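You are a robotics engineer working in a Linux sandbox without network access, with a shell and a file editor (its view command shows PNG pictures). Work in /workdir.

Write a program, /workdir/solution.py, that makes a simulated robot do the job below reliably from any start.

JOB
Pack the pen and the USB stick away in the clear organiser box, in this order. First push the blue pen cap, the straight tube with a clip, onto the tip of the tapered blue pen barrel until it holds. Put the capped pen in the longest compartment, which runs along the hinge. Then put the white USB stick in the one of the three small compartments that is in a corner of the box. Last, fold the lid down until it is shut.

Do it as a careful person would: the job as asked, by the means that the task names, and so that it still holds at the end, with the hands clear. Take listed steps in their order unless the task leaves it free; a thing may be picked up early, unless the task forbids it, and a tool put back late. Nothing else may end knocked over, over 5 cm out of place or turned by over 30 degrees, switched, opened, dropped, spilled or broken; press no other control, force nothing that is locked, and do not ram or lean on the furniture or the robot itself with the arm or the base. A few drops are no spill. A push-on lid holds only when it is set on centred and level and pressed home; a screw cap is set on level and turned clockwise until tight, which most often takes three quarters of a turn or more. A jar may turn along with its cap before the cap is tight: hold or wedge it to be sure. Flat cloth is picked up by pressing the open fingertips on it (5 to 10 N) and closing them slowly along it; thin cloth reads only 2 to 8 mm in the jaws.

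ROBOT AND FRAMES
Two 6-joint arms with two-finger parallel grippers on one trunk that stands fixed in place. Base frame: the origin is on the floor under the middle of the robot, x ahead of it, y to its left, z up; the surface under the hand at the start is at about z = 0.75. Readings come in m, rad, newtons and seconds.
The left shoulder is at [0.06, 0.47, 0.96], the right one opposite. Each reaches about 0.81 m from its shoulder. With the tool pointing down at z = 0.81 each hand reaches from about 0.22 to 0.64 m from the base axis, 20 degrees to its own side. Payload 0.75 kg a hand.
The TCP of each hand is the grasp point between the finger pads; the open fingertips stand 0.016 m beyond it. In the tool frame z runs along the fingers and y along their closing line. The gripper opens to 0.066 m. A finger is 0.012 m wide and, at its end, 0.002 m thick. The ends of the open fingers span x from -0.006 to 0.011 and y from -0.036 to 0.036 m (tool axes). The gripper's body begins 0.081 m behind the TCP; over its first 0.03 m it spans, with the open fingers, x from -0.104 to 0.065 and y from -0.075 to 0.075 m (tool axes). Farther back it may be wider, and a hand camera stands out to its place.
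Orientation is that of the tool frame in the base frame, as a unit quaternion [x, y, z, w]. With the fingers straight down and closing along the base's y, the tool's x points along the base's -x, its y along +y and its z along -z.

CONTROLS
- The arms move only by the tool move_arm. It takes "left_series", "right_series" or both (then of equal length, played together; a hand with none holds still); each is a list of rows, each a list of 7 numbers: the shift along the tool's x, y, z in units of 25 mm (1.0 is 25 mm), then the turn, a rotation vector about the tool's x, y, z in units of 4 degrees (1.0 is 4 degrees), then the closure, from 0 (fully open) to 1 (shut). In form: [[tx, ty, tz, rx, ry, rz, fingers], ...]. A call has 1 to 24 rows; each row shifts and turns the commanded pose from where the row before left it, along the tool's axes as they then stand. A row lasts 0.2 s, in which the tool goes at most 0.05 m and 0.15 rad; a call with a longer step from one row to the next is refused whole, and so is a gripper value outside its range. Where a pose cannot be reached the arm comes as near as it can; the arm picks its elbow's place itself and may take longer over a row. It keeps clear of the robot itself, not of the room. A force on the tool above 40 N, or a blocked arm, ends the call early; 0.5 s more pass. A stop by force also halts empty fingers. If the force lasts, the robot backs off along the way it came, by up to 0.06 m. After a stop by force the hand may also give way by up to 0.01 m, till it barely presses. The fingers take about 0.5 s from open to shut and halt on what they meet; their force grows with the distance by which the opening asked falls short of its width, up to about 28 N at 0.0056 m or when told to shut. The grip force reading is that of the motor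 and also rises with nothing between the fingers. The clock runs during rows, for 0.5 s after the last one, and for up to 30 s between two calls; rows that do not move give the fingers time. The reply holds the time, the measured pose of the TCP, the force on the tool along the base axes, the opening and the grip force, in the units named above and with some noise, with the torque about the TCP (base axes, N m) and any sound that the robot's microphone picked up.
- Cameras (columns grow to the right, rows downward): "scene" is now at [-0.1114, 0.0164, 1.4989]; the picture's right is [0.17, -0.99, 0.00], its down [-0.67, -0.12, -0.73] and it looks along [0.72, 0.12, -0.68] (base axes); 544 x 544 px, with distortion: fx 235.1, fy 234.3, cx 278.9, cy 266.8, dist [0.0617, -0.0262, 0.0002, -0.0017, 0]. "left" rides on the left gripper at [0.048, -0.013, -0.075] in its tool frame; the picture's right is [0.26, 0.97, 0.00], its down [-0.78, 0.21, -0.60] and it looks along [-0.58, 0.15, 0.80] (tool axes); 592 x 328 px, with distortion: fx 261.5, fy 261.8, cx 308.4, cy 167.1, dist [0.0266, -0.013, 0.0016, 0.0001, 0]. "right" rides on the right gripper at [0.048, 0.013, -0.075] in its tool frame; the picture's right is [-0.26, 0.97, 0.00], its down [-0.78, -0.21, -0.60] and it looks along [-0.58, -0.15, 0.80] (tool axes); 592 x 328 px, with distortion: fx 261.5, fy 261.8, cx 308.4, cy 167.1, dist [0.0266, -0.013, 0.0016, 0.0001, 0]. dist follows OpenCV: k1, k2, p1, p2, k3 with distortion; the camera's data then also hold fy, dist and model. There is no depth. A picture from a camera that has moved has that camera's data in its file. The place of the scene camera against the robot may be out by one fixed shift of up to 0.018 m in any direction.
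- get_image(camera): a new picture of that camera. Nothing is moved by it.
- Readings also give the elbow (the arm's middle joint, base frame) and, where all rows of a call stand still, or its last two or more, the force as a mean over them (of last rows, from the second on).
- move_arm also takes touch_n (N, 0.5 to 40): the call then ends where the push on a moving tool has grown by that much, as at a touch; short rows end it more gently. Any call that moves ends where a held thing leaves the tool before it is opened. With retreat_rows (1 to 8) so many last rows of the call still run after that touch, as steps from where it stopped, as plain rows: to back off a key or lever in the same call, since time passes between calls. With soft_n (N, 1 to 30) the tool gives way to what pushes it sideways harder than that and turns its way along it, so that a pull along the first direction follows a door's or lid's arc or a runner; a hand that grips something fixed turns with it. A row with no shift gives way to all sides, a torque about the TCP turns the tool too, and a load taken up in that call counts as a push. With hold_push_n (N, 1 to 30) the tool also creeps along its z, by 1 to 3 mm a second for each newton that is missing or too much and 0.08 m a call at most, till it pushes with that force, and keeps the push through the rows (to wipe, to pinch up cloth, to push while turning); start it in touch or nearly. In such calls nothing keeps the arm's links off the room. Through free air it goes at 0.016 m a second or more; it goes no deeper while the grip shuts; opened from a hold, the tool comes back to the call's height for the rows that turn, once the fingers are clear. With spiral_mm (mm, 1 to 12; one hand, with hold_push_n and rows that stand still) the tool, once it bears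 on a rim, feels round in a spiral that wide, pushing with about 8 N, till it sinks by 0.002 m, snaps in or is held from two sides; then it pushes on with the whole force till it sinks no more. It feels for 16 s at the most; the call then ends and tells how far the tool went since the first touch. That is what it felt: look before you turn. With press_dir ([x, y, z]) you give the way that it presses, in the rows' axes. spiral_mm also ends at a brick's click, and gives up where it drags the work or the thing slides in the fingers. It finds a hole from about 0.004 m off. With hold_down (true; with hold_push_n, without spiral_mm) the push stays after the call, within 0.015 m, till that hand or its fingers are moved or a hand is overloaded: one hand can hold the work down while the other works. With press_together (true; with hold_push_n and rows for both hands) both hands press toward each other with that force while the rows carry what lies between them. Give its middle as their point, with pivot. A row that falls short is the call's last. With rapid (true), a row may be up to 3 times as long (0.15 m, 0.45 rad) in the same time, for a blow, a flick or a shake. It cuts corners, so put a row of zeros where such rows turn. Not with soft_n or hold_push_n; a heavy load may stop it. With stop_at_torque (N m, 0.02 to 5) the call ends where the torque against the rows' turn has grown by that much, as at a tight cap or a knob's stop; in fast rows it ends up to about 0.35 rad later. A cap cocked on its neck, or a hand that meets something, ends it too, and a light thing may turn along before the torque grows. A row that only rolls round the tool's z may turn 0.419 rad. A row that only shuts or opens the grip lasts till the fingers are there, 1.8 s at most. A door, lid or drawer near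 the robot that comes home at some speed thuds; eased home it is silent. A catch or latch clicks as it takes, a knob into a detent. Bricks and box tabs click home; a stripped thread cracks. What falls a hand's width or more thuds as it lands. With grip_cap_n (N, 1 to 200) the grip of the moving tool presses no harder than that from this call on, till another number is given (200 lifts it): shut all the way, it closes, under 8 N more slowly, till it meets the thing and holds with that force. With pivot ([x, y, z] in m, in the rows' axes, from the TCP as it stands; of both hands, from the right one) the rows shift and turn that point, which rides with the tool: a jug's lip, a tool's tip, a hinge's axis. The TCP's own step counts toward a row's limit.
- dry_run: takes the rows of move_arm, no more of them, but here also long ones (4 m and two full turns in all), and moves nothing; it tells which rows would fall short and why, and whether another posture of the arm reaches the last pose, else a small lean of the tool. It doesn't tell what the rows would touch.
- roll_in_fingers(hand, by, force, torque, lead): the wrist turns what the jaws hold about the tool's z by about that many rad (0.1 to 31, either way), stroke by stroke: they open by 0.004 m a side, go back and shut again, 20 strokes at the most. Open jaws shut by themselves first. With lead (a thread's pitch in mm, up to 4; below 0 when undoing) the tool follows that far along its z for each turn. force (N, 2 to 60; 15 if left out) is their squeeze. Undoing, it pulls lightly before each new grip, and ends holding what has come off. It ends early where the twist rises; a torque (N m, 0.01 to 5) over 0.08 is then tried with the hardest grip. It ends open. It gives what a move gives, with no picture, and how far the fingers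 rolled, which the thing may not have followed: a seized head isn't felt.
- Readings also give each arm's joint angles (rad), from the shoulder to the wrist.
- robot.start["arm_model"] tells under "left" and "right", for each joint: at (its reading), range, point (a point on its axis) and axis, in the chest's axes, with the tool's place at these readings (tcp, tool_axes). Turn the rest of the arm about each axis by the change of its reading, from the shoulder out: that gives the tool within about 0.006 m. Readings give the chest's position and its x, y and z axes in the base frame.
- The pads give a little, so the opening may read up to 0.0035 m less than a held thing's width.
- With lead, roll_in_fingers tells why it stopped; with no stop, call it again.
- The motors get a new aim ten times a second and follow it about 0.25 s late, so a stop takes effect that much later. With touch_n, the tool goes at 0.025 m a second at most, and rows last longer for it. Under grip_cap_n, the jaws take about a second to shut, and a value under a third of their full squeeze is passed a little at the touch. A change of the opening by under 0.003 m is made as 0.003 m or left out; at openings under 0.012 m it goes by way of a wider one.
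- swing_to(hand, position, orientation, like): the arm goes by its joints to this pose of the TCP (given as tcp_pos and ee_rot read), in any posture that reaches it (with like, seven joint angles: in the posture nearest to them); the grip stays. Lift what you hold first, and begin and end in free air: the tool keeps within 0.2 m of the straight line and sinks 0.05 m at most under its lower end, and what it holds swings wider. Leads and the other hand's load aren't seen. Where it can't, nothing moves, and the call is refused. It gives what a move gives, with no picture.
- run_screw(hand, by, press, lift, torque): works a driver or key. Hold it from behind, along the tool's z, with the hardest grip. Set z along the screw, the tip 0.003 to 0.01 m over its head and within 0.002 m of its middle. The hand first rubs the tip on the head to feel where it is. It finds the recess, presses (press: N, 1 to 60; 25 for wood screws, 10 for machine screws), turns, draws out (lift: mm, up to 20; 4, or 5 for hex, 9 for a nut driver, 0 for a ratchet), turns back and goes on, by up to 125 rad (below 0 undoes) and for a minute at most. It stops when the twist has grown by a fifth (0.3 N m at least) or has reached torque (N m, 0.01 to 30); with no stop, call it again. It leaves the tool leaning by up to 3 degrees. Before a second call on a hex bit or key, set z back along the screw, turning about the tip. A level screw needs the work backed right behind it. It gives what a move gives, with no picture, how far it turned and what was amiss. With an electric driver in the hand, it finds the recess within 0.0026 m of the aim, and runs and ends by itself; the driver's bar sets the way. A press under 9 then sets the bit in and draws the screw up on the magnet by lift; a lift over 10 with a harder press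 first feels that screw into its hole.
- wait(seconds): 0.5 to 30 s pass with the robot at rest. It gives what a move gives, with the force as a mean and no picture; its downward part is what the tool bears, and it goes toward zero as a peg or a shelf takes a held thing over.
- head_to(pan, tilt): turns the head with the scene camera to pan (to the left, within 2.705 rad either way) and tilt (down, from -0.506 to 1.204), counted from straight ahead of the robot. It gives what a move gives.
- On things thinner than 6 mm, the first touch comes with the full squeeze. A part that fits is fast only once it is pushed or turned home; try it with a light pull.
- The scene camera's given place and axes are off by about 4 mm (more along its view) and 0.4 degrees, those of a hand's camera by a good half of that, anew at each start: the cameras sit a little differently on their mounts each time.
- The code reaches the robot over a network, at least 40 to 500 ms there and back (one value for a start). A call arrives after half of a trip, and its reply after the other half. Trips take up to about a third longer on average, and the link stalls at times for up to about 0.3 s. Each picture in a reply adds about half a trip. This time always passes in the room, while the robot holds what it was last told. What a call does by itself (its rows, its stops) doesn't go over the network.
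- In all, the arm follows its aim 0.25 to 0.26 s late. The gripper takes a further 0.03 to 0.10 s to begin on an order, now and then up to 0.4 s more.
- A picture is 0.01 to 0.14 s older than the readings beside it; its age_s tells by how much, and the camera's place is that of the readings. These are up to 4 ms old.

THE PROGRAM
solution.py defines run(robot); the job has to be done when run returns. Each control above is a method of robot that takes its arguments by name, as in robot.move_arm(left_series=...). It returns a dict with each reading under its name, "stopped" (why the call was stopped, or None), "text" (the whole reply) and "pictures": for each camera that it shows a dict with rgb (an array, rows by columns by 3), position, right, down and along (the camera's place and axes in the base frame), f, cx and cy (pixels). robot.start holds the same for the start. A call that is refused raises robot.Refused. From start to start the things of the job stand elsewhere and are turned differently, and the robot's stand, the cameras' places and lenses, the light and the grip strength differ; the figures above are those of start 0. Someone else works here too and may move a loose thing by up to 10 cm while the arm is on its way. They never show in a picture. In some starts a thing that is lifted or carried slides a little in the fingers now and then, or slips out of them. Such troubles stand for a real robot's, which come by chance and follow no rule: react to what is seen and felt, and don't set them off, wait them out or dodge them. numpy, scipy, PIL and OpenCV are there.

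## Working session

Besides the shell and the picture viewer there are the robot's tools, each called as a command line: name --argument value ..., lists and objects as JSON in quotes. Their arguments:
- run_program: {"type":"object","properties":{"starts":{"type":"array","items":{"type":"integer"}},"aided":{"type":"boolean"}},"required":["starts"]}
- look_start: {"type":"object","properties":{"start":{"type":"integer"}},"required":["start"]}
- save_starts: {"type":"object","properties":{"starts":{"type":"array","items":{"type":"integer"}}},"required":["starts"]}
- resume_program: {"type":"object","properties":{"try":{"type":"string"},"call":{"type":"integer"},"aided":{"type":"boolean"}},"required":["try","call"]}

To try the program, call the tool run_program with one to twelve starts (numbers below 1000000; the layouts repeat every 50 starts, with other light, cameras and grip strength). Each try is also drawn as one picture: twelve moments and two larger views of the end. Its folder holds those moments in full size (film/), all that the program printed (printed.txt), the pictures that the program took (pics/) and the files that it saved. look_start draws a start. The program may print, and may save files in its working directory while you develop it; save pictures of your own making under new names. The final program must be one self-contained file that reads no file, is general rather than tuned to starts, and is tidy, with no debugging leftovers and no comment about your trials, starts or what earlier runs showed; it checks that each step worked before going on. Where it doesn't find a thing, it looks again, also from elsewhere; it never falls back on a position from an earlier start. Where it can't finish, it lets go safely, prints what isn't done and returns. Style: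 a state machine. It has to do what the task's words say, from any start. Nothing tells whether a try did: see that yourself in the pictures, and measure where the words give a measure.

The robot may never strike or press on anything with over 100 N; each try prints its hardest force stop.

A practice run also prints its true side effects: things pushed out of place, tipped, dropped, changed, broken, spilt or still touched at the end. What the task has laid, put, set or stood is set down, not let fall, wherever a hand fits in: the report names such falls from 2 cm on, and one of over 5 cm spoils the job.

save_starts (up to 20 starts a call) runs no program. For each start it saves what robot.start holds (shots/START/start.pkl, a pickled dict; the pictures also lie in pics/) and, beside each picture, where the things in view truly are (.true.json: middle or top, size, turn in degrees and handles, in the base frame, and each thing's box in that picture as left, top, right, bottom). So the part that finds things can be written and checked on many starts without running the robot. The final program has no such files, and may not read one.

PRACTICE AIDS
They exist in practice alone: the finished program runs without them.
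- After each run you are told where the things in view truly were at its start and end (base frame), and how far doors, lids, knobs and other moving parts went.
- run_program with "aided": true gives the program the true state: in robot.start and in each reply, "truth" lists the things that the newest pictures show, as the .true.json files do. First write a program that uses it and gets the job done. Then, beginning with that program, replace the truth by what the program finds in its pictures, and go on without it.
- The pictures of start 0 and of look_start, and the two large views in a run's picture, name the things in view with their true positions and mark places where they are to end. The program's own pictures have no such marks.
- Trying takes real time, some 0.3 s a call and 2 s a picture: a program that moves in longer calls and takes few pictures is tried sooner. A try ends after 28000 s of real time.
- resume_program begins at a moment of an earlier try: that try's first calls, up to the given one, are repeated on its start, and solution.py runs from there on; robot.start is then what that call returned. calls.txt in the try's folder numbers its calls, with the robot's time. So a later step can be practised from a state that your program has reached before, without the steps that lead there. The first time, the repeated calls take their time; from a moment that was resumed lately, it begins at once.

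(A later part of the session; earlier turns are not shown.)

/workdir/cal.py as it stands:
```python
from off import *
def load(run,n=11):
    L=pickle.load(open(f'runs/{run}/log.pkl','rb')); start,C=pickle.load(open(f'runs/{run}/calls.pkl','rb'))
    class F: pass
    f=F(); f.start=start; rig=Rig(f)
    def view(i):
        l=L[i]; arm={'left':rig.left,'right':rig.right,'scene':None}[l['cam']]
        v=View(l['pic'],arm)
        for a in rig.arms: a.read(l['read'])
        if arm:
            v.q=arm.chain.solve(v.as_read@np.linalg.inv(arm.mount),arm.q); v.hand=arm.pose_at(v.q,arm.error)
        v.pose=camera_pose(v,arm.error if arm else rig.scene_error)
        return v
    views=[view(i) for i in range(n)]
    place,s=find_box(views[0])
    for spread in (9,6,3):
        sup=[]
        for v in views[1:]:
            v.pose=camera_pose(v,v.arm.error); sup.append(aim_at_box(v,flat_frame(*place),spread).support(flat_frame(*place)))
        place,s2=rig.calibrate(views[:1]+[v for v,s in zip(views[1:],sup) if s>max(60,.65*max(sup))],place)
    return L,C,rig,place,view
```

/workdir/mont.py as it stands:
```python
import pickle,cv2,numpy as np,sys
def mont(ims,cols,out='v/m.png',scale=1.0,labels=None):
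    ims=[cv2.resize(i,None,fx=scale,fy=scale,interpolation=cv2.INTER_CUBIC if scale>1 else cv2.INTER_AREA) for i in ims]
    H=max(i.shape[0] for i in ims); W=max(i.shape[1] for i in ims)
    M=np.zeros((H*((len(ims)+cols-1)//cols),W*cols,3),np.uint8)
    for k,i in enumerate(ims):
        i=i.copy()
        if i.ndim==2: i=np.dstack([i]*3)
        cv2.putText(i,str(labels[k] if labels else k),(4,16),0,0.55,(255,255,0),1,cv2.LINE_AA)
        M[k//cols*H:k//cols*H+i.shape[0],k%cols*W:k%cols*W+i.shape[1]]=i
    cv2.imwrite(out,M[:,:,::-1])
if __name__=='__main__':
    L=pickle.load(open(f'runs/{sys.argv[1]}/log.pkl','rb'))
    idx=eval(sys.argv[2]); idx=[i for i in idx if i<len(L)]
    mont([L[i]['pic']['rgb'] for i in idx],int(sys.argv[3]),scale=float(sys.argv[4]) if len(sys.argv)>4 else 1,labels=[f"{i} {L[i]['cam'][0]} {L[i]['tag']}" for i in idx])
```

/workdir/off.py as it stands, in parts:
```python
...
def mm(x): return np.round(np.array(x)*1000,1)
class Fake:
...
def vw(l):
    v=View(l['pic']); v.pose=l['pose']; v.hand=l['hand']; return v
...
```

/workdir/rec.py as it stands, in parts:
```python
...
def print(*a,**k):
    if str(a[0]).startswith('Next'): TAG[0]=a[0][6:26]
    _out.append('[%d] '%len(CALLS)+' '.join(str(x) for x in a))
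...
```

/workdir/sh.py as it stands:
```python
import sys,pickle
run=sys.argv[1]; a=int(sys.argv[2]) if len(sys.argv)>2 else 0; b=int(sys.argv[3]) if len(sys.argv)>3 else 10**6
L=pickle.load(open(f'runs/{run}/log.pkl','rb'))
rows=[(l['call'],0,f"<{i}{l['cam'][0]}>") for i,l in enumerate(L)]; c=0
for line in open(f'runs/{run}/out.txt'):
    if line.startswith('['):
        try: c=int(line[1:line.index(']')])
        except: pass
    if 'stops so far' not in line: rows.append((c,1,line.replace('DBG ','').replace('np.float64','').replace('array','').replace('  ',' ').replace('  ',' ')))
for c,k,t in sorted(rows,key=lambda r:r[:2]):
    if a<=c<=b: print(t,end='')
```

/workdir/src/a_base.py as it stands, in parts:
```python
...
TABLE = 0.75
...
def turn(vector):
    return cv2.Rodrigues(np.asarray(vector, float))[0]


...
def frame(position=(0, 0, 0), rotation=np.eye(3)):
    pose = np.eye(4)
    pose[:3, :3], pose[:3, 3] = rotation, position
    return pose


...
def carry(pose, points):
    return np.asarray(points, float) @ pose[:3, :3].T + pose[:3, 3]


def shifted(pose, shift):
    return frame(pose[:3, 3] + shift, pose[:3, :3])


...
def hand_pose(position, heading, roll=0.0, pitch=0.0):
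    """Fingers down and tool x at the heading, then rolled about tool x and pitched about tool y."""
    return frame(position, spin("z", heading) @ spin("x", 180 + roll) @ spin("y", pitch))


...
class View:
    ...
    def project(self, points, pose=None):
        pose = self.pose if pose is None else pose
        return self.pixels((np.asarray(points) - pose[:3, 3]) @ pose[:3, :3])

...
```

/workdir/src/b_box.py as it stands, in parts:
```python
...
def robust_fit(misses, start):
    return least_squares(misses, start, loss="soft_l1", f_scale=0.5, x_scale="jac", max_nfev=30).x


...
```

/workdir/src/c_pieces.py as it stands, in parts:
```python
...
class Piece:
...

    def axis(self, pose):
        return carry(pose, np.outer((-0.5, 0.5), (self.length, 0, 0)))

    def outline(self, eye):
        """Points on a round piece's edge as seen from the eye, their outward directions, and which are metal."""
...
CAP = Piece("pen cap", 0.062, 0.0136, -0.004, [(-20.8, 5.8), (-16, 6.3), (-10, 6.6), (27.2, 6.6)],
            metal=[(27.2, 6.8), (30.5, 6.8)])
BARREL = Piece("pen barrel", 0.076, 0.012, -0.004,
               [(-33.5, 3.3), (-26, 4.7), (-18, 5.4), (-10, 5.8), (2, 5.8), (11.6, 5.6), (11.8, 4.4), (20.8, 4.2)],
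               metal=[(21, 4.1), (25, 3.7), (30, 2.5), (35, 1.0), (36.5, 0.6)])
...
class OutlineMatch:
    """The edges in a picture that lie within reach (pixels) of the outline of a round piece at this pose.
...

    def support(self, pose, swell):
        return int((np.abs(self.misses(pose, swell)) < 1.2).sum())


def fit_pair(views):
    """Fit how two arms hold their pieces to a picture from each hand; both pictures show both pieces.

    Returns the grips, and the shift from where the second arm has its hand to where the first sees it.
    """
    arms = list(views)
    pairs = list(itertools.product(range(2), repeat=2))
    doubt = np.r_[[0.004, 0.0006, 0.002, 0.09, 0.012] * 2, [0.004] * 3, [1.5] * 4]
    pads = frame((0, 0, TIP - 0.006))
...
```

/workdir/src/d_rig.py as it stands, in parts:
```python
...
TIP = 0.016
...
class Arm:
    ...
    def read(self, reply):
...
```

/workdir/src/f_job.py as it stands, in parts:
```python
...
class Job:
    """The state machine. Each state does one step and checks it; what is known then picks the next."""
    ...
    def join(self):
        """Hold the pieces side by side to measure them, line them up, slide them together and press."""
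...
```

```bash
cd /workdir; for r in 014_start2 014_start3 014_start4 011_start1; do echo == $r; python3 sh.py $r | grep -E "DBG (in|tip|press|grips|mouth)|Setback|STOPP|heard|pic" | cut -c1-190 | head -60; done
```

```text
== 014_start2
[27] Next: pick up the cap.
[40] Next: pick up the barrel.
[98] TEXT heard: snap
<34s>[125] Next: pick up the USB stick.
<58l><59s>[189] TEXT heard: thud
== 014_start3
[27] Next: pick up the cap.
[42] Next: pick up the barrel.
[108] Setback: the tip caught on the cap's mouth.
[167] Setback: the tip missed the cap's mouth.
[222] Setback: the tip caught on the cap's mouth.
[262] Setback: a straight move is out of reach.
[271] Setback: a straight move is out of reach.
[328] Setback: the tip missed the cap's mouth.
[388] Setback: the tip missed the cap's mouth.
== 014_start4
[27] Next: pick up the cap.
[39] Next: pick up the barrel.
[102] Setback: the tip caught on the cap's mouth.
[155] Setback: the tip caught on the cap's mouth.
[181] Setback: the tip caught on the cap's mouth.
[225] Setback: the move was stopped: row 1 steps farther than a row can; nothing moved.
[228] STOPPED stopped in row 3 (right hand): the force on the tool passed its limit at 40 N (the readings are from after the stop); the commanded pose is now the measured one
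[230] STOPPED stopped in row 6 (right hand): the held thing left the tool; the commanded pose is now the measured one
[230] TEXT heard: thud
[232] Next: pick up the barrel.
<60r><61r><62r>[246] STOPPED stopped in row 7 (right hand): the force on the tool passed its limit at 40 N (the readings are from after the stop); the commanded pose is now the measured one
[246] Setback: the move was stopped: stopped in row 7 (right hand): the force on the tool passed its limit at 40 N (the readings are from after the stop); the commanded pose is now the measu
[252] Next: pick up the barrel.
<71l>[283] Setback: the pen barrel is not to be found.
[286] Next: pick up the cap.
[302] Next: pick up the barrel.
<76r><77r>[311] STOPPED stopped in row 5 (right hand): the force on the tool passed its limit at 40 N (the readings are from after the stop); the commanded pose is now the measured one
[311] Setback: the move was stopped: stopped in row 5 (right hand): the force on the tool passed its limit at 40 N (the readings are from after the stop); the commanded pose is now the measu
[317] Next: pick up the barrel.
<87l>[353] Setback: the pen barrel is not to be found.
[356] Next: pick up the cap.
[367] Next: pick up the barrel.
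<99l>[395] Setback: the pen barrel is not to be found.
[398] Next: pick up the cap.
[411] Next: pick up the barrel.
<112l>[449] Setback: the pen barrel is not to be found.
[452] Next: pick up the cap.
[469] Next: pick up the barrel.
<124l>[499] Setback: the pen barrel is not to be found.
== 011_start1
[27] Next: pick up the cap.
[39] Next: pick up the barrel.
[80] TEXT heard: snap
<32s>[102] Next: pick up the USB stick.
```

```bash
cd /workdir; for r in 014_start2 014_start3 014_start4 011_start1; do echo == $r; python3 sh.py $r 50 230 | grep -E "\] (in|tip|press|mouth)|Setback|STOPP|heard" | cut -c1-170 | head -42; done
```

```text
== 014_start2
[55] mouth [0.265 0.04 0.82 ]
[87] in 0.008 [([ 0.1, 1.2, -1.2, 5. , 3.1, 5.6]), ([-0.4, 0.9, -1.6, 0.9, 2.5, -7.9])]
[88] in 0.02 [([-0.4, -0.7, 0.6, 3.2, 5.1, -3.3]), ([ 3.9, -1.3, -0.6, 1.7, 6.6, -14.8])]
[90] tip [0.0146 0.001 0.0009]
[92] press 4 0.0008490546632082263 [-7.2 9.9 -6.2] [ 8.4 4.5 -7.7]
[93] press 6 0.000981295554944639 [-5.2 2.7 -4.6] [ 3.8 -4.2 -0.8]
[94] press 8 0.0011195167289418384 [-1.1 -8.7 -4.4] [ 2.2 -6.2 5.1]
[95] press 10 0.0010470319911978776 [-6.6 1.6 -6.7] [ 5.7 -8. 5.6]
[96] press 12 0.0013155753469983877 [-10.1 3.7 -5.4] [11.8 -2.1 -0.9]
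[97] press 14 0.001260207576669059 [-10.9 1.2 -6. ] [13.5 2.1 -9. ]
[98] TEXT heard: snap
[98] press 16 0.002325951171230911 [-12. 0.2 0.9] [14.6 -3.4 0.2]
<58l><59s>[189] TEXT heard: thud
== 014_start3
[59] mouth [0.265 0.04 0.82 ]
[106] in 0.008 [([ 1.1, -1. , 1. , -8.8, -3. , 1.2]), ([ 4.5, -4.4, -5.8, -12. , 1.5, -14.3])]
[107] in 0.02 [([-2.5, 0. , -0.5, 0.9, 11.8, 11.8]), ([ 4.5, -3.4, -4.7, -6.7, 5.6, -10. ])]
[108] Setback: the tip caught on the cap's mouth.
[113] mouth [0.265 0. 0.82 ]
[163] in 0.008 [([ 0.5, 0.7, -0.1, 0.4, -1.2, -3.4]), ([ 3.4, 1.1, 3.3, 4.4, -0.5, -9.2])]
[164] in 0.02 [([-1. , 1.4, -1. , 8.5, 2.3, 3.4]), ([ 2.9, 1.5, 5.6, 15.3, -1.2, -13. ])]
[166] tip [ 0.0163 -0.0084 0.0082]
[167] Setback: the tip missed the cap's mouth.
[172] mouth [0.265 0.04 0.82 ]
[220] in 0.008 [([ 0.9, 0.9, 0.1, 4.3, 1.2, 10.4]), ([ 4.5, -0.8, 0.5, -4.5, -4. , -0.9])]
[221] in 0.02 [([-3.2, 0.4, -0.3, 5.2, 21.6, 8.8]), ([ 3.7, -1.3, 1.8, 1.7, 4. , -10.7])]
[222] Setback: the tip caught on the cap's mouth.
[227] mouth [0.265 0.04 0.82 ]
== 014_start4
[53] mouth [0.265 0.04 0.82 ]
[100] in 0.008 [([-0.2, 0.4, -0.4, 2.6, 15.7, 12.8]), ([ 3.8, -2.6, -1.6, -6.1, -3. , -3.8])]
[101] in 0.02 [([-2.7, 1.2, -1.9, 8.2, 13.8, 5. ]), ([ 6.4, 0.6, 4. , 5.4, -0.9, -12.5])]
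[102] Setback: the tip caught on the cap's mouth.
[107] mouth [0.265 0.04 0.82 ]
[153] in 0.008 [([ 0.3, 1. , -2.1, 7.2, 6.4, 4. ]), ([ 4.6, -3.4, -2.5, -5.6, 3.5, -14.2])]
[154] in 0.02 [([-3.1, 1.4, -3.4, 5.4, 6.4, 4.2]), ([ 3.3, 1.9, 5. , 7.8, 7.5, -11.7])]
[155] Setback: the tip caught on the cap's mouth.
[160] mouth [0.265 0.04 0.82 ]
[179] in 0.008 [([-1.9, 0.5, -0.3, 1.5, 4.1, -3.2]), ([ 1. , -1. , -0.9, -1.5, 5.2, -9. ])]
[180] in 0.02 [([-0.6, 1.4, -0.2, 4.1, 8. , 10.1]), ([ 4.8, -1.1, 2.2, 1.8, 6.1, -12.9])]
[181] Setback: the tip caught on the cap's mouth.
[186] mouth [0.265 0.04 0.82 ]
[205] in 0.008 [([-2.2, -1.5, 0.8, 2.2, 1.5, -7.2]), ([ 0.3, 0.6, -0.1, -2.5, 2.7, -1.5])]
[206] in 0.02 [([ 1.3, 0.5, -0.5, 3. , -0.9, 6. ]), ([ 2.8, -0.1, -0.3, -5.5, 3.7, -5.1])]
[208] tip [0.0184 0.0058 0.0008]
[210] press 4 -0.0011503309219811353 [-1.9 -3.9 -8.8] [ 12.5 9. -11.9]
[211] press 6 -0.0007010722633270239 [-2.6 -1.3 1. ] [ 8.4 1. -12. ]
[212] press 8 -0.0007035809364026313 [-8.4 4.8 0.6] [ 8.1 -2.1 -1.3]
[213] press 10 -0.0005969331547378276 [-9.9 1.9 -0.1] [ 9.7 -4.3 -2.6]
[214] press 12 -0.00040283297920704064 [-13.4 2.8 5.4] [12.4 0.3 -4.5]
[215] press 14 -0.0002141971831829681 [-15.2 5.9 -1.7] [13.4 -1.9 -1.8]
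[216] press 16 0.00029294227735282563 [-13.2 -4.3 0.2] [14.6 -3.3 -0.2]
[217] press 18 0.00029762997753246534 [-12.8 -1.8 1. ] [ 10.6 -10.7 5.2]
[218] press 20 0.0002792350323353454 [-20.9 6.8 0. ] [11.7 -8.1 6.2]
[219] press 22 0.0006119303908449503 [-19. 1.4 2.2] [21.6 -2.4 4.1]
[220] press 24 0.0006995785283306355 [-18.4 4.2 1.1] [20.1 -6.3 4.9]
[221] press 26 0.0020847417155158143 [-20.1 -1.7 0. ] [23.2 -5. -3.9]
[222] press 28 0.00451881859137257 [-21.5 -1.8 -0.5] [24.3 1. -3.5]
[223] press 30 0.005702524292864747 [-28.3 9.1 5.3] [28.6 0.5 -5.2]
[225] Setback: the move was stopped: row 1 steps farther than a row can; nothing moved.
[228] STOPPED stopped in row 3 (right hand): the force on the tool passed its limit at 40 N (the readings are from after the stop); the commanded pose is now the measured
[230] STOPPED stopped in row 6 (right hand): the held thing left the tool; the commanded pose is now the measured one
[230] TEXT heard: thud
== 011_start1
[51] mouth [0.265 0.04 0.82 ]
[69] in 0.008 [([-1.2, 1. , -0.6, 3.3, 2.3, -7.3]), ([ 0.2, 1.1, 2.6, 3.7, -2.1, 4.7])]
[70] in 0.02 [([-0.4, -0.8, 0.7, -5.2, -0.8, -4.6]), ([ 3.4, -0.3, 1.1, 2.6, -8.2, -3.9])]
[72] tip [0.015 0.001 0.0009]
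[74] press 4 0.000549557932674527 [-6.2 3.2 -1.9] [ 5.6 3.1 -2.8]
[75] press 6 0.0005845281445313044 [-6.8 6.3 -1.5] [-0.2 -3.5 5.7]
[76] press 8 0.0005867741361306744 [-8.5 3.9 -2.1] [ 2.1 -7. -3.3]
[77] press 10 0.0008326258403677511 [-10.4 8.1 5.2] [ 9.9 -1.8 -0.7]
[78] press 12 0.0006590659379829833 [-11.4 6. -2.9] [13.5 2.7 -1.1]
[79] press 14 0.0008477472600627034 [-8.1 -2.9 -2. ] [16.1 5.4 -2.2]
[80] TEXT heard: snap
[80] press 16 0.0021447559528514626 [-15.4 8.8 -2.4] [ 8.8 -9.8 -0.7]
```

```bash
cd /workdir; cat off.py; for r in 014_start2 014_start3 014_start4 011_start1; do echo == $r; python3 - <<E
import pickle
L=pickle.load(open('runs/$r/log.pkl','rb'))
print(' '.join(f"{i}{l['cam'][0]}@{l['call']}" for i,l in enumerate(L) if l['tag'].startswith('push')))
E
done
```

```text
import pickle,sys,numpy as np
np.set_printoptions(suppress=True,precision=4,linewidth=200)
import glob
src=''.join(open(f).read() for f in sorted(glob.glob('src/*.py')))
exec(compile(src,'src','exec'))
def mm(x): return np.round(np.array(x)*1000,1)
class Fake:
    def __init__(s,n=0): s.start=pickle.load(open(f'shots/{n}/start.pkl','rb'))
BOXES=[(x,y,0.) for x in(.457,.507) for y in(.02,.07,.12)]
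from mont import mont
def vw(l):
    v=View(l['pic']); v.pose=l['pose']; v.hand=l['hand']; return v
def strip(v,c,ax,L=.05,W=.012,res=.0002):
    side=unit(np.cross(ax,c-v.pose[:3,3]))
    s=np.arange(-L,L,res); t=np.arange(-W,W,res)
    P=c+s[None,:,None]*ax+t[:,None,None]*side
    px=v.project(P).astype(np.float32)
    return cv2.remap(v.rgb,px[...,0],px[...,1],cv2.INTER_CUBIC)
== 014_start2
17l@58 18r@59 19l@64 20r@65 21l@71 22r@72 23l@76 24r@77 25l@85 26r@86 27l@89 28r@90
== 014_start3
17l@62 18r@63 19l@67 20r@68 21l@76 22r@77 23l@80 24r@81 25l@88 26r@89 27l@94 28r@95 29l@103 30r@104 31l@116 32r@117 33l@121 34r@122 35l@128 36r@129 37l@134 38r@135 39l@143 40r@144 41l@151 42r@152 43l@160 44r@161 45l@165 46r@166 47l@175 48r@176 49l@180 50r@181 51l@185 52r@186 53l@190 54r@191 55l@199 56r@200 57l@208 58r@209 59l@217 60r@218 61l@230 62r@231 63l@238 64r@239 65l@247 66r@248 67l@251 68r@252 69l@260 70r@261 71l@270 72r@271 73l@279 74r@280 75l@286 76r@287 77l@295 78r@296 79l@299 80r@300 81l@308 82r@309 83l@312 84r@313 85l@321 86r@322 87l@326 88r@327 89l@336 90r@337 91l@340 92r@341 93l@349 94r@350 95l@357 96r@358 97l@366 98r@367 99l@372 100r@373 101l@381 102r@382 103l@386 104r@387 105s@394 106s@405
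== 014_start4
17l@56 18r@57 19l@61 20r@62 21l@70 22r@71 23l@75 24r@76 25l@84 26r@85 27l@88 28r@89 29l@97 30r@98 31l@110 32r@111 33l@116 34r@117 35l@123 36r@124 37l@128 38r@129 39l@137 40r@138 41l@141 42r@142 43l@150 44r@151 45l@163 46r@164 47l@168 48r@169 49l@177 50r@178 51l@189 52r@190 53l@194 54r@195 55l@203 56r@204 57l@207 58r@208
== 011_start1
17l@54 18r@55 19l@59 20r@60 21l@67 22r@68 23l@71 24r@72 25l@82 26r@83
```

```bash
cd /workdir; python3 - <<'E'
import re
s=open('src/c_pieces.py').read()
a=s.index('def fit_pair(views):')
s=s[:a]+'''class PairFit:
    """How two arms hold their pieces, fitted to a picture from each hand; both pictures show both pieces.

    offset is the shift from where the second arm has its hand to where the first sees it. Where it is
    known already, the pieces are sought only where they should be.
    """

    PAIRS = list(itertools.product(range(2), repeat=2))  # who holds the piece, and who sees it
    DOUBT = np.r_[[0.004, 0.0006, 0.002, 0.09, 0.012] * 2, [0.004] * 3, [1.5] * 4]

    def __init__(self, views, offset=None):
        self.views, self.matches = views, {}
        start = x = np.r_[np.zeros(10), np.zeros(3) if offset is None else offset, np.zeros(4)]
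        for reach, own, across in ((6, 30, None), (6, 0, 40 * (offset is None)), (5, 0, 0), (3, 0, 0)):
            for holder, seer in self.PAIRS:
                search = own if holder == seer else across
                if search is not None:
                    other = None if holder == seer else views[seer].arm.held.axis(self.pose(x, seer, seer))
                    self.matches[holder, seer] = OutlineMatch(views[seer], views[holder].arm.held,
                                                              self.pose(x, holder, seer), reach, search, other)
            x = robust_fit(lambda x: 0.5 * np.concatenate([*self.misses(x).values(), (x - start) / self.DOUBT]), x)
        self.grips, self.offset = [self.grip(x, 0), self.grip(x, 1)], x[10:13]
        self.supports = {pair: int((np.abs(misses) < 1.2).sum()) for pair, misses in self.misses(x).items()}
        self.second_in_first = np.linalg.inv(self.pose(x, 0, 0)) @ self.pose(x, 1, 0)
        self.x = x

    def grip(self, x, holder):
        change, pads = x[5 * holder:][:5], frame((0, 0, TIP - 0.006))
        return pads @ frame(change[:3], turn([0, *change[3:]])) @ np.linalg.inv(pads) @ self.views[holder].arm.grip

    def pose(self, x, holder, seer):
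        return shifted(self.views[holder].hand @ self.grip(x, holder), x[10:13] * (holder - seer))

    def misses(self, x):
        return {pair: match.misses(self.pose(x, *pair), x[13 + self.PAIRS.index(pair)])
                for pair, match in self.matches.items()}
'''
s=s.replace('''
    def support(self, pose, swell):
        return int((np.abs(self.misses(pose, swell)) < 1.2).sum())
''','')
open('src/c_pieces.py','w').write(s)
E
cat > t19.py <<'E'
from cal import *
def nominal(P):
    lying=frame((0,0,TABLE+P.height/2)); hand=hand_pose((P.grip_at,0,TABLE+TIP+.0003),0); return np.linalg.inv(hand)@lying
ims=[];lab=[]
def show(f,name):
    r=f.second_in_first; tip=carry(r,(.038,0,0))-[.031,0,0]
    print(name,'tip',mm(tip),'ang',round(math.degrees(math.acos(-r[0,0])),1),list(f.supports.values()),mm(f.x[:13]))
    for v in f.views:
        S=3; im=cv2.resize(((v.rgb[:170,210:410]/255)**.7*255).astype(np.uint8),None,fx=S,fy=S,interpolation=cv2.INTER_CUBIC)
        for pair,m in f.matches.items():
            if m.view is v:
                for p,q in zip(m.pixels,v.project(carry(f.pose(f.x,*pair),m.points))):
                    cv2.circle(im,tuple(((p-[210,0]+.5)*S).astype(int)),1,(255,0,0),-1); cv2.circle(im,tuple(((q-[210,0]+.5)*S).astype(int)),1,(0,255,0),-1)
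        ims.append(im); lab.append(name)
if __name__=='__main__':
  for run,i,j in eval(sys.argv[1]):
    L=pickle.load(open(f'runs/{run}/log.pkl','rb')); job=Job(Fake(0)); A,B=job.arms
    A.held,B.held,A.grip,B.grip=CAP,BARREL,nominal(CAP),nominal(BARREL)
    def V(i):
        a,b=vw(L[i]),vw(L[i+1]); a.arm,b.arm=A,B; return [a,b]
    f=PairFit(V(i)); A.grip,B.grip=f.grips; show(f,f'{run[-1]}:{i}'); del ims[-2:],lab[-2:]
    g=PairFit(V(j),f.offset); show(g,f'{run[-1]}:{j}')
  mont(ims[:16],4,labels=lab,scale=.8)
E
python3 t19.py "[('014_start2',23,27),('011_start1',19,23),('014_start3',41,45),('014_start3',83,87),('014_start4',53,57)]"
```

```text
2:23 tip [-27.1 -25.4 -23.1] ang 4.4 [53, 65, 31, 44] [-0.5  0.2 -0.1 -7.6  0.6 -1.5  0.3  1.1 14.  -4.3 -3.8 -3.6 -3.3]
2:27 tip [-15.1  -1.9   0.7] ang 4.1 [53, 61, 29, 9] [ 0.  -0.   0.  -0.1 -2.2  0.1  0.  -0.5 16.2  0.4 -3.8 -3.5 -2.7]
1:19 tip [-27.4 -17.8 -20.4] ang 0.3 [57, 75, 34, 42] [ -0.5   0.5  -0.3   5.   -9.8  -0.8   0.4   0.9 -11.2  -8.5  -2.6  -1.2  -1.4]
1:23 tip [-15.8  -2.8   1. ] ang 1.2 [52, 63, 28, 7] [ 0.2 -0.1 -0.2  3.4  1.4  0.3  0.1 -0.9 21.6  2.7 -2.4 -2.2  0.6]
3:41 tip [-29.6 -28.  -18.7] ang 4.7 [47, 61, 35, 49] [ -0.3   0.   -0.4 136.7   7.3  -0.7   0.7   2.9  20.5 -17.2  -1.7  -0.8   0.1]
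3:45 tip [-15.7  -4.6   7.7] ang 2.8 [42, 67, 19, 6] [ -1.1   0.2   1.6 -34.9   9.6  -1.5  -0.5   3.2 -32.7  -0.2  -2.5  -2.8  -0.3]
3:83 tip [-23.9 -28.3 -20. ] ang 6.5 [58, 58, 27, 51] [ -1.2  -0.1   0.5 109.2  30.3   1.2   0.7   2.2 130.1 -12.1  -2.5  -2.3  -0.8]
3:87 tip [-16.2  -9.1  -3.9] ang 9.1 [53, 67, 13, 5] [-1.5  0.5  2.6 -4.5 -1.6  0.   0.  -0.2 66.4 -8.9 -3.  -1.1 -4.5]
4:53 tip [-30.3 -33.9 -23.1] ang 7.9 [53, 57, 33, 38] [  8.5   0.5   0.1 115.9   5.9  -0.2   0.5   2.  141.9  -8.5  -1.2  -3.5  -0.6]
4:57 tip [-18.   -3.1   0.7] ang 7.8 [53, 60, 28, 8] [ 0.  -0.  -0.1  7.2 -6.6 -2.2  0.   0.6 71.  16.1 -1.2 -1.4 -0.5]
```

View /workdir/v/m.png

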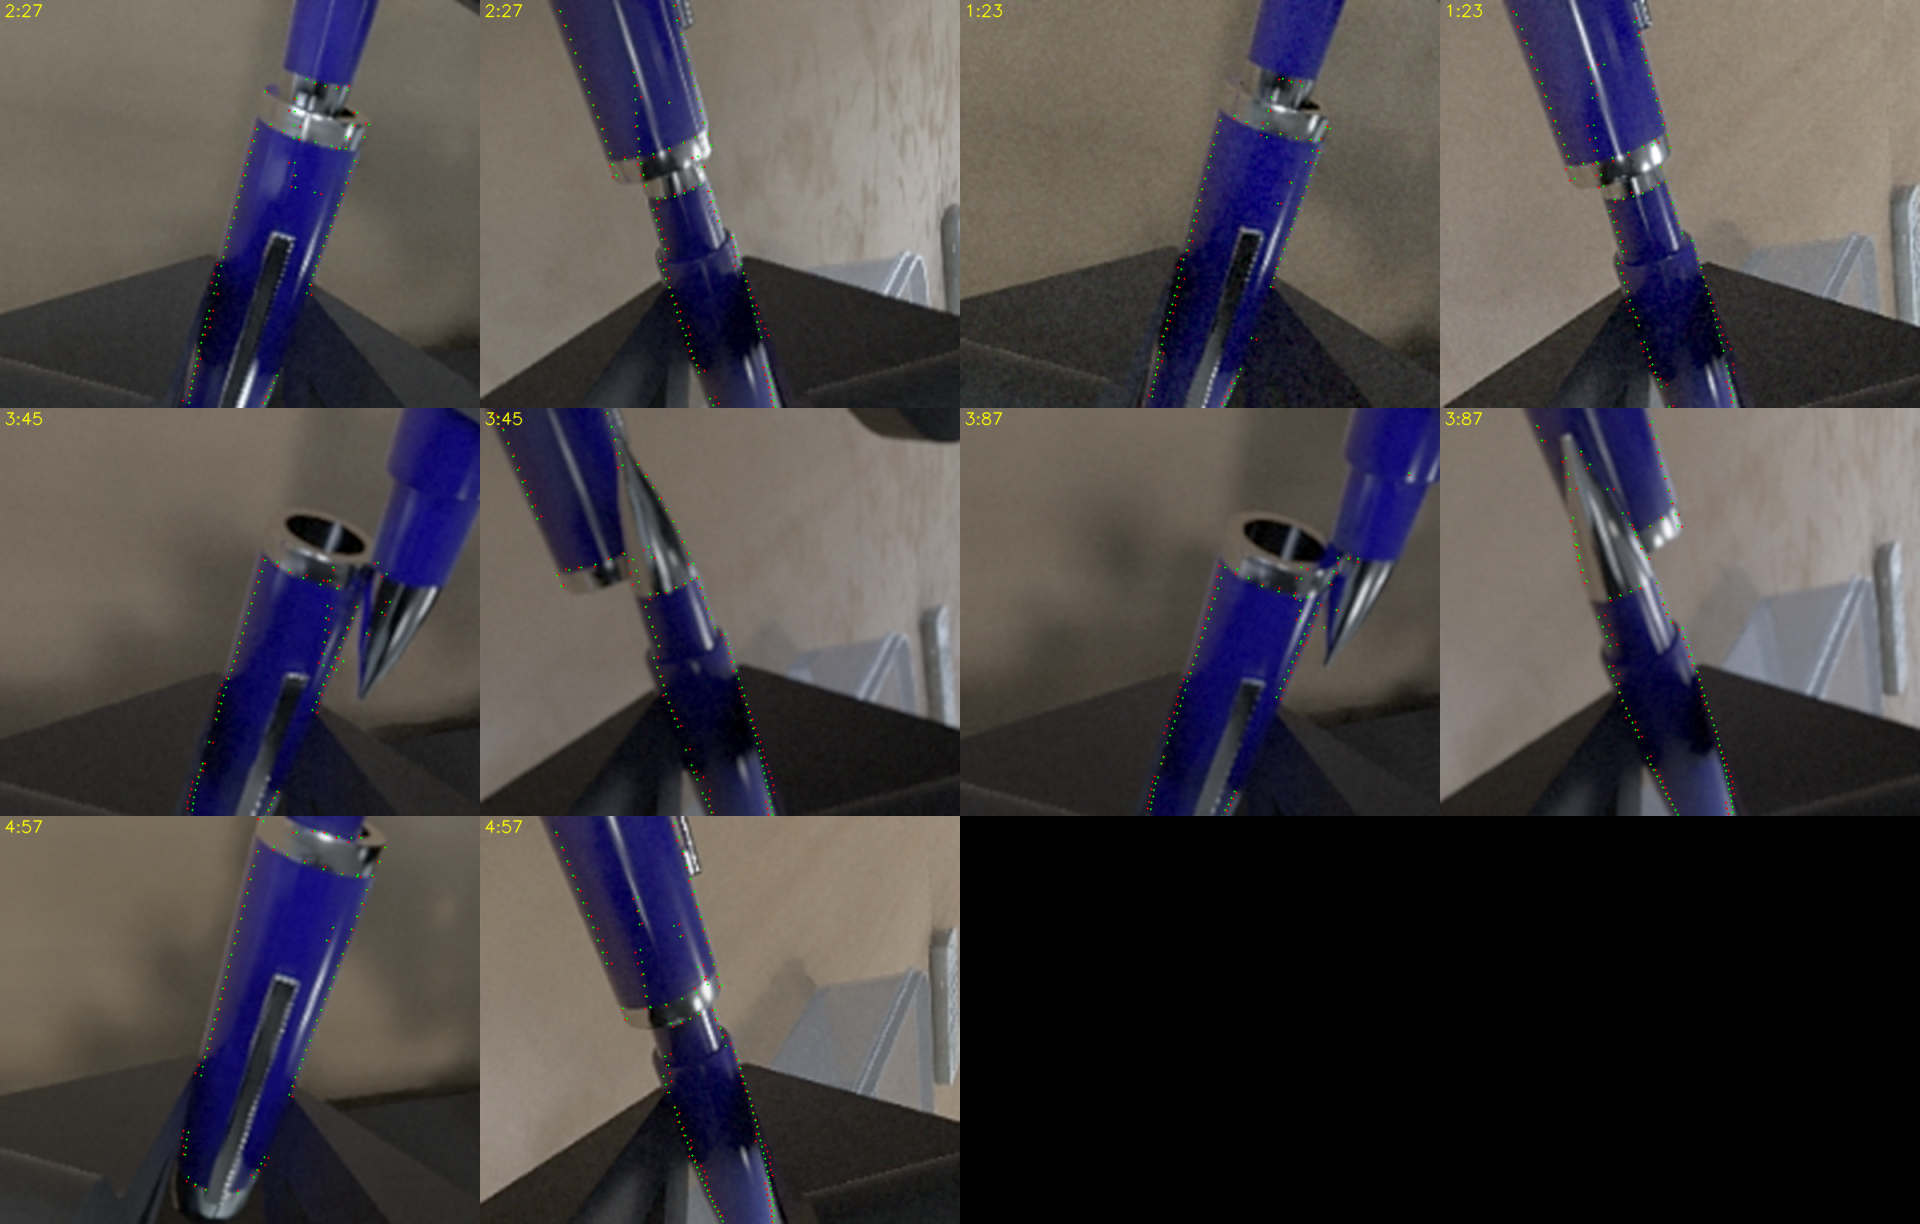

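```bash
cd /workdir; python3 - <<'E'
s=open('src/c_pieces.py').read()
s=s.replace('''    def axis(self, pose):
        return carry(pose, np.outer((-0.5, 0.5), (self.length, 0, 0)))
''','''    def core(self, pose):
        """The ends of the line that runs inside the coloured part."""
        return carry(pose, np.outer(self.span + [0.007, -0.007], (1, 0, 0)))
''')
s=s.replace("held.axis(self.pose","held.core(self.pose")
s=s.replace("(6, 0, 40 * (offset is None))","(6, 0, 40)")
s=s.replace("def __init__(self, views, offset=None):","def __init__(self, views, offset=(0, 0, 0)):").replace("np.zeros(3) if offset is None else offset","offset")
s=s.replace('''first sees it. Where it is
    known already, the pieces are sought only where they should be.
''','''first sees it.
''')
open('src/c_pieces.py','w').write(s)
E
python3 t19.py "[('014_start2',23,27),('011_start1',19,23),('014_start3',41,45),('014_start3',83,87),('014_start4',53,57),('014_start3',99,103)]"
```

```text
2:23 tip [-27.1 -25.4 -23.1] ang 4.4 [53, 65, 31, 44] [-0.5  0.2 -0.1 -7.6  0.6 -1.5  0.3  1.1 14.  -4.3 -3.8 -3.6 -3.3]
2:27 tip [-15.   -0.6   0.6] ang 5.1 [53, 62, 27, 22] [-0.  -0.   0.1 -1.8 -1.1  0.7  0.2 -1.6 32.7  2.9 -3.2 -1.  -4.7]
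1:19 tip [-27.4 -17.8 -20.4] ang 0.3 [57, 75, 34, 42] [ -0.5   0.5  -0.3   5.   -9.8  -0.8   0.4   0.9 -11.2  -8.5  -2.6  -1.2  -1.4]
1:23 tip [-15.5  -1.    0.6] ang 5.0 [52, 64, 27, 15] [ 0.2 -0.1 -0.1  0.7  1.5  1.9  0.5 -4.3 86.7  9.7 -0.6  4.3 -4. ]
3:41 tip [-29.6 -28.  -18.7] ang 4.7 [47, 61, 35, 49] [ -0.3   0.   -0.4 136.7   7.3  -0.7   0.7   2.9  20.5 -17.2  -1.7  -0.8   0.1]
3:45 tip [-16.6  -9.7   7.6] ang 5.6 [43, 63, 21, 34] [ -0.3  -0.    0.7 -15.6  16.9  -0.5  -0.1   0.7  19.9   2.9  -1.8  -2.3   0.8]
3:83 tip [-23.9 -28.3 -20. ] ang 6.5 [58, 58, 27, 51] [ -1.2  -0.1   0.5 109.2  30.3   1.2   0.7   2.2 130.1 -12.1  -2.5  -2.3  -0.8]
3:87 tip [-16.7 -12.4  -4. ] ang 7.5 [53, 61, 15, 36] [ -0.5   0.2   1.   19.5  -6.2  -0.9  -0.2   1.3  50.6 -11.4  -3.1  -4.3  -0.4]
4:53 tip [-30.3 -33.9 -23.1] ang 7.9 [53, 57, 33, 38] [  8.5   0.5   0.1 115.9   5.9  -0.2   0.5   2.  141.9  -8.5  -1.2  -3.5  -0.6]
4:57 tip [-18.5   0.8   0.7] ang 1.5 [52, 54, 22, 7] [  0.2  -0.   -0.3  15.5  -8.8  -0.2  -0.2   1.9 -36.5  -1.3   0.5  -2.9   1.1]
3:99 tip [-26.4 -22.8 -19.7] ang 4.8 [58, 74, 25, 51] [ -0.8  -0.1   0.  164.1  13.6   1.8   0.6   1.7 201.8 -15.3  -2.3  -1.2  -0.1]
3:103 tip [-17.2   0.1 -10.5] ang 5.5 [22, 59, 7, 28] [ -5.8   1.7   9.2  73.8  52.3  -0.5   0.    1.   -5.9  -4.8  -9.7 -10.1  -7.5]
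```

View /workdir/v/m.png

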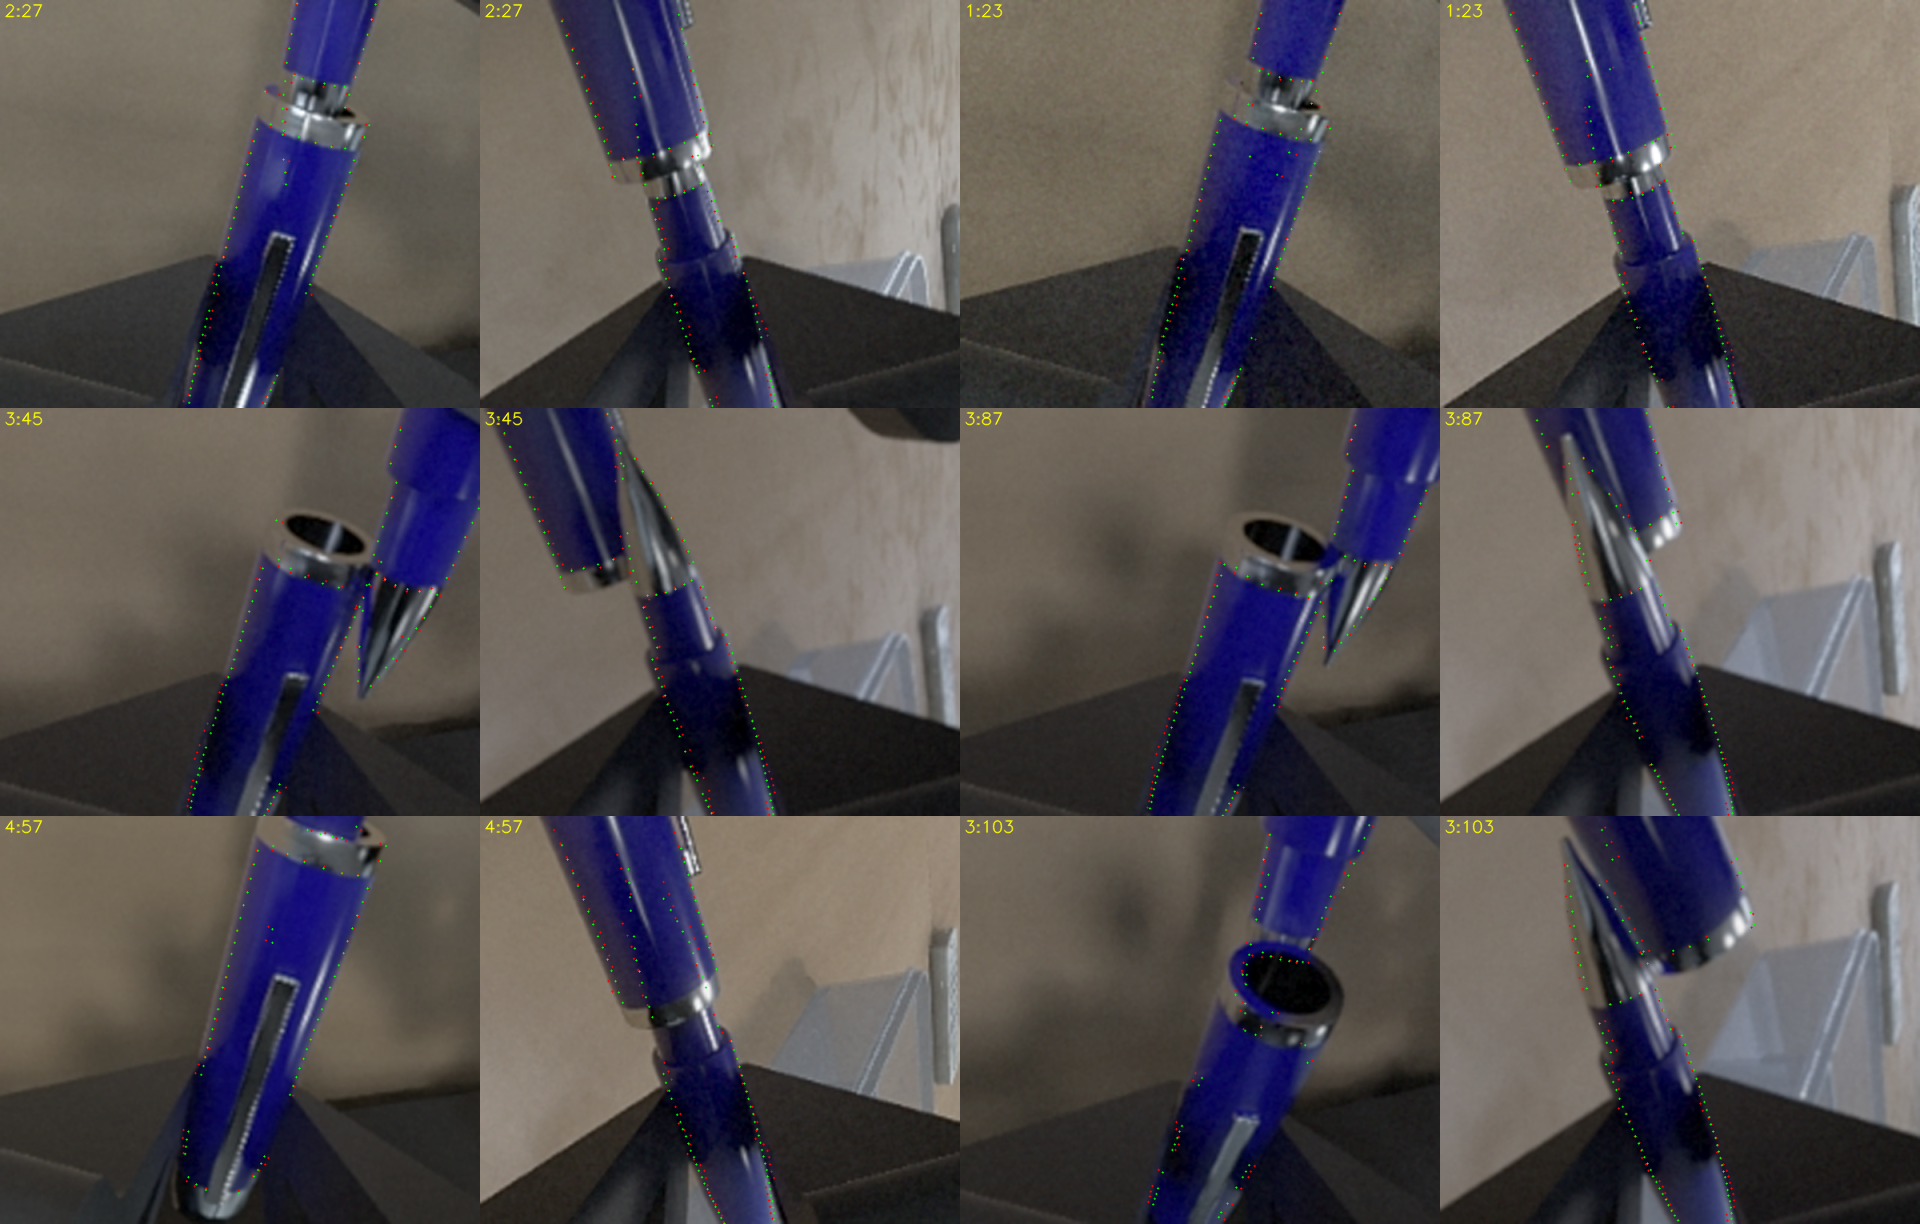

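```bash
cd /workdir; cat > t20.py <<'E'
from t19 import *
for run,i,j in eval(sys.argv[1]):
    L=pickle.load(open(f'runs/{run}/log.pkl','rb')); job=Job(Fake(0)); A,B=job.arms
    A.held,B.held,A.grip,B.grip=CAP,BARREL,nominal(CAP),nominal(BARREL)
    def V(i):
        a,b=vw(L[i]),vw(L[i+1]); a.arm,b.arm=A,B; return [a,b]
    f=PairFit(V(i)); A.grip,B.grip=f.grips; f.views=V(j); x=np.r_[np.zeros(10),f.offset]
    print(run,j,mm(carry(np.linalg.inv(f.pose(x,0,0))@f.pose(x,1,0),(.038,0,0))-[.031,0,0]))
    for seer,v in enumerate(f.views):
        S=4; im=cv2.resize(((v.rgb[:100,250:370]/255)**.7*255).astype(np.uint8),None,fx=S,fy=S,interpolation=cv2.INTER_CUBIC)
        for h in (0,1):
            p=f.pose(x,h,seer); pts=f.views[h].arm.held.outline(carry(np.linalg.inv(p),v.pose[:3,3]))[0]
            for q in v.project(carry(p,pts)): cv2.circle(im,tuple(((q-[250,0]+.5)*S).astype(int)),1,(255,255*h,0),-1)
        ims.append(im); lab.append(f'{run[-1]}:{j}')
mont(ims[:16],4,labels=lab,scale=.8)
E
python3 t20.py "[('014_start2',23,25),('014_start2',23,27),('011_start1',19,21),('011_start1',19,23),('014_start3',41,43),('014_start3',57,59),('014_start4',53,55),('014_start4',27,29)]"
```

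```text
014_start2 25 [ 6.9  1.  -0.1]
014_start2 27 [-15.   -0.5   0.2]
011_start1 21 [ 7.  -0.4 -0.6]
011_start1 23 [-15.6   0.9  -0.1]
014_start3 43 [ 6.6  0.9 -0.6]
014_start3 59 [ 5.5 -0.8  1.1]
014_start4 55 [5.  0.3 3.6]
014_start4 29 [6.6 1.6 1.6]
```

View /workdir/v/m.png

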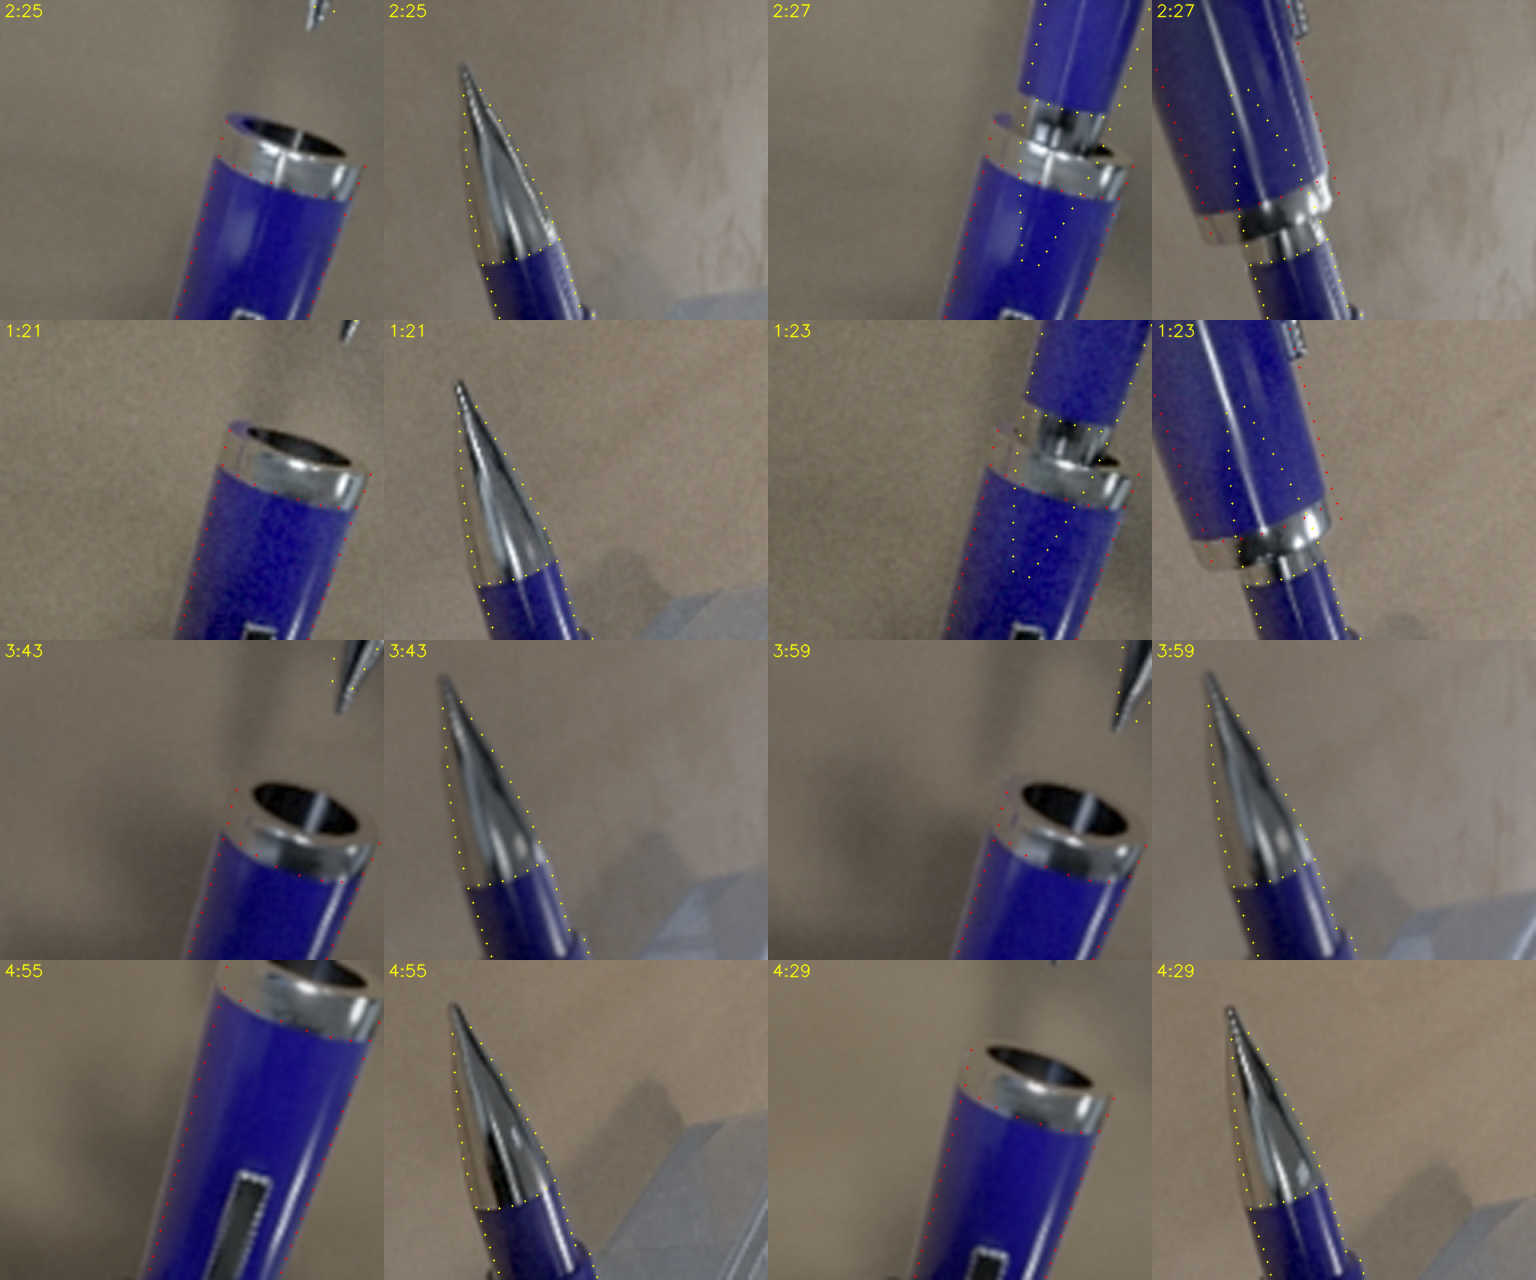

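```bash
cd /workdir; python3 - <<'E'
import pickle
from mont import mont
ims=[];lab=[]
for r,ii in (('011_start1',(28,29,30,38,39,40)),('014_start2',(30,31,32,40,41,42))):
    L=pickle.load(open(f'runs/{r}/log.pkl','rb'))
    for i in ii:
        if L[i]['cam']!='scene': ims.append(L[i]['pic']['rgb']); lab.append(f'{r[-1]}:{i}')
mont(ims,3,labels=lab)
E
```

```text
(no output)
```

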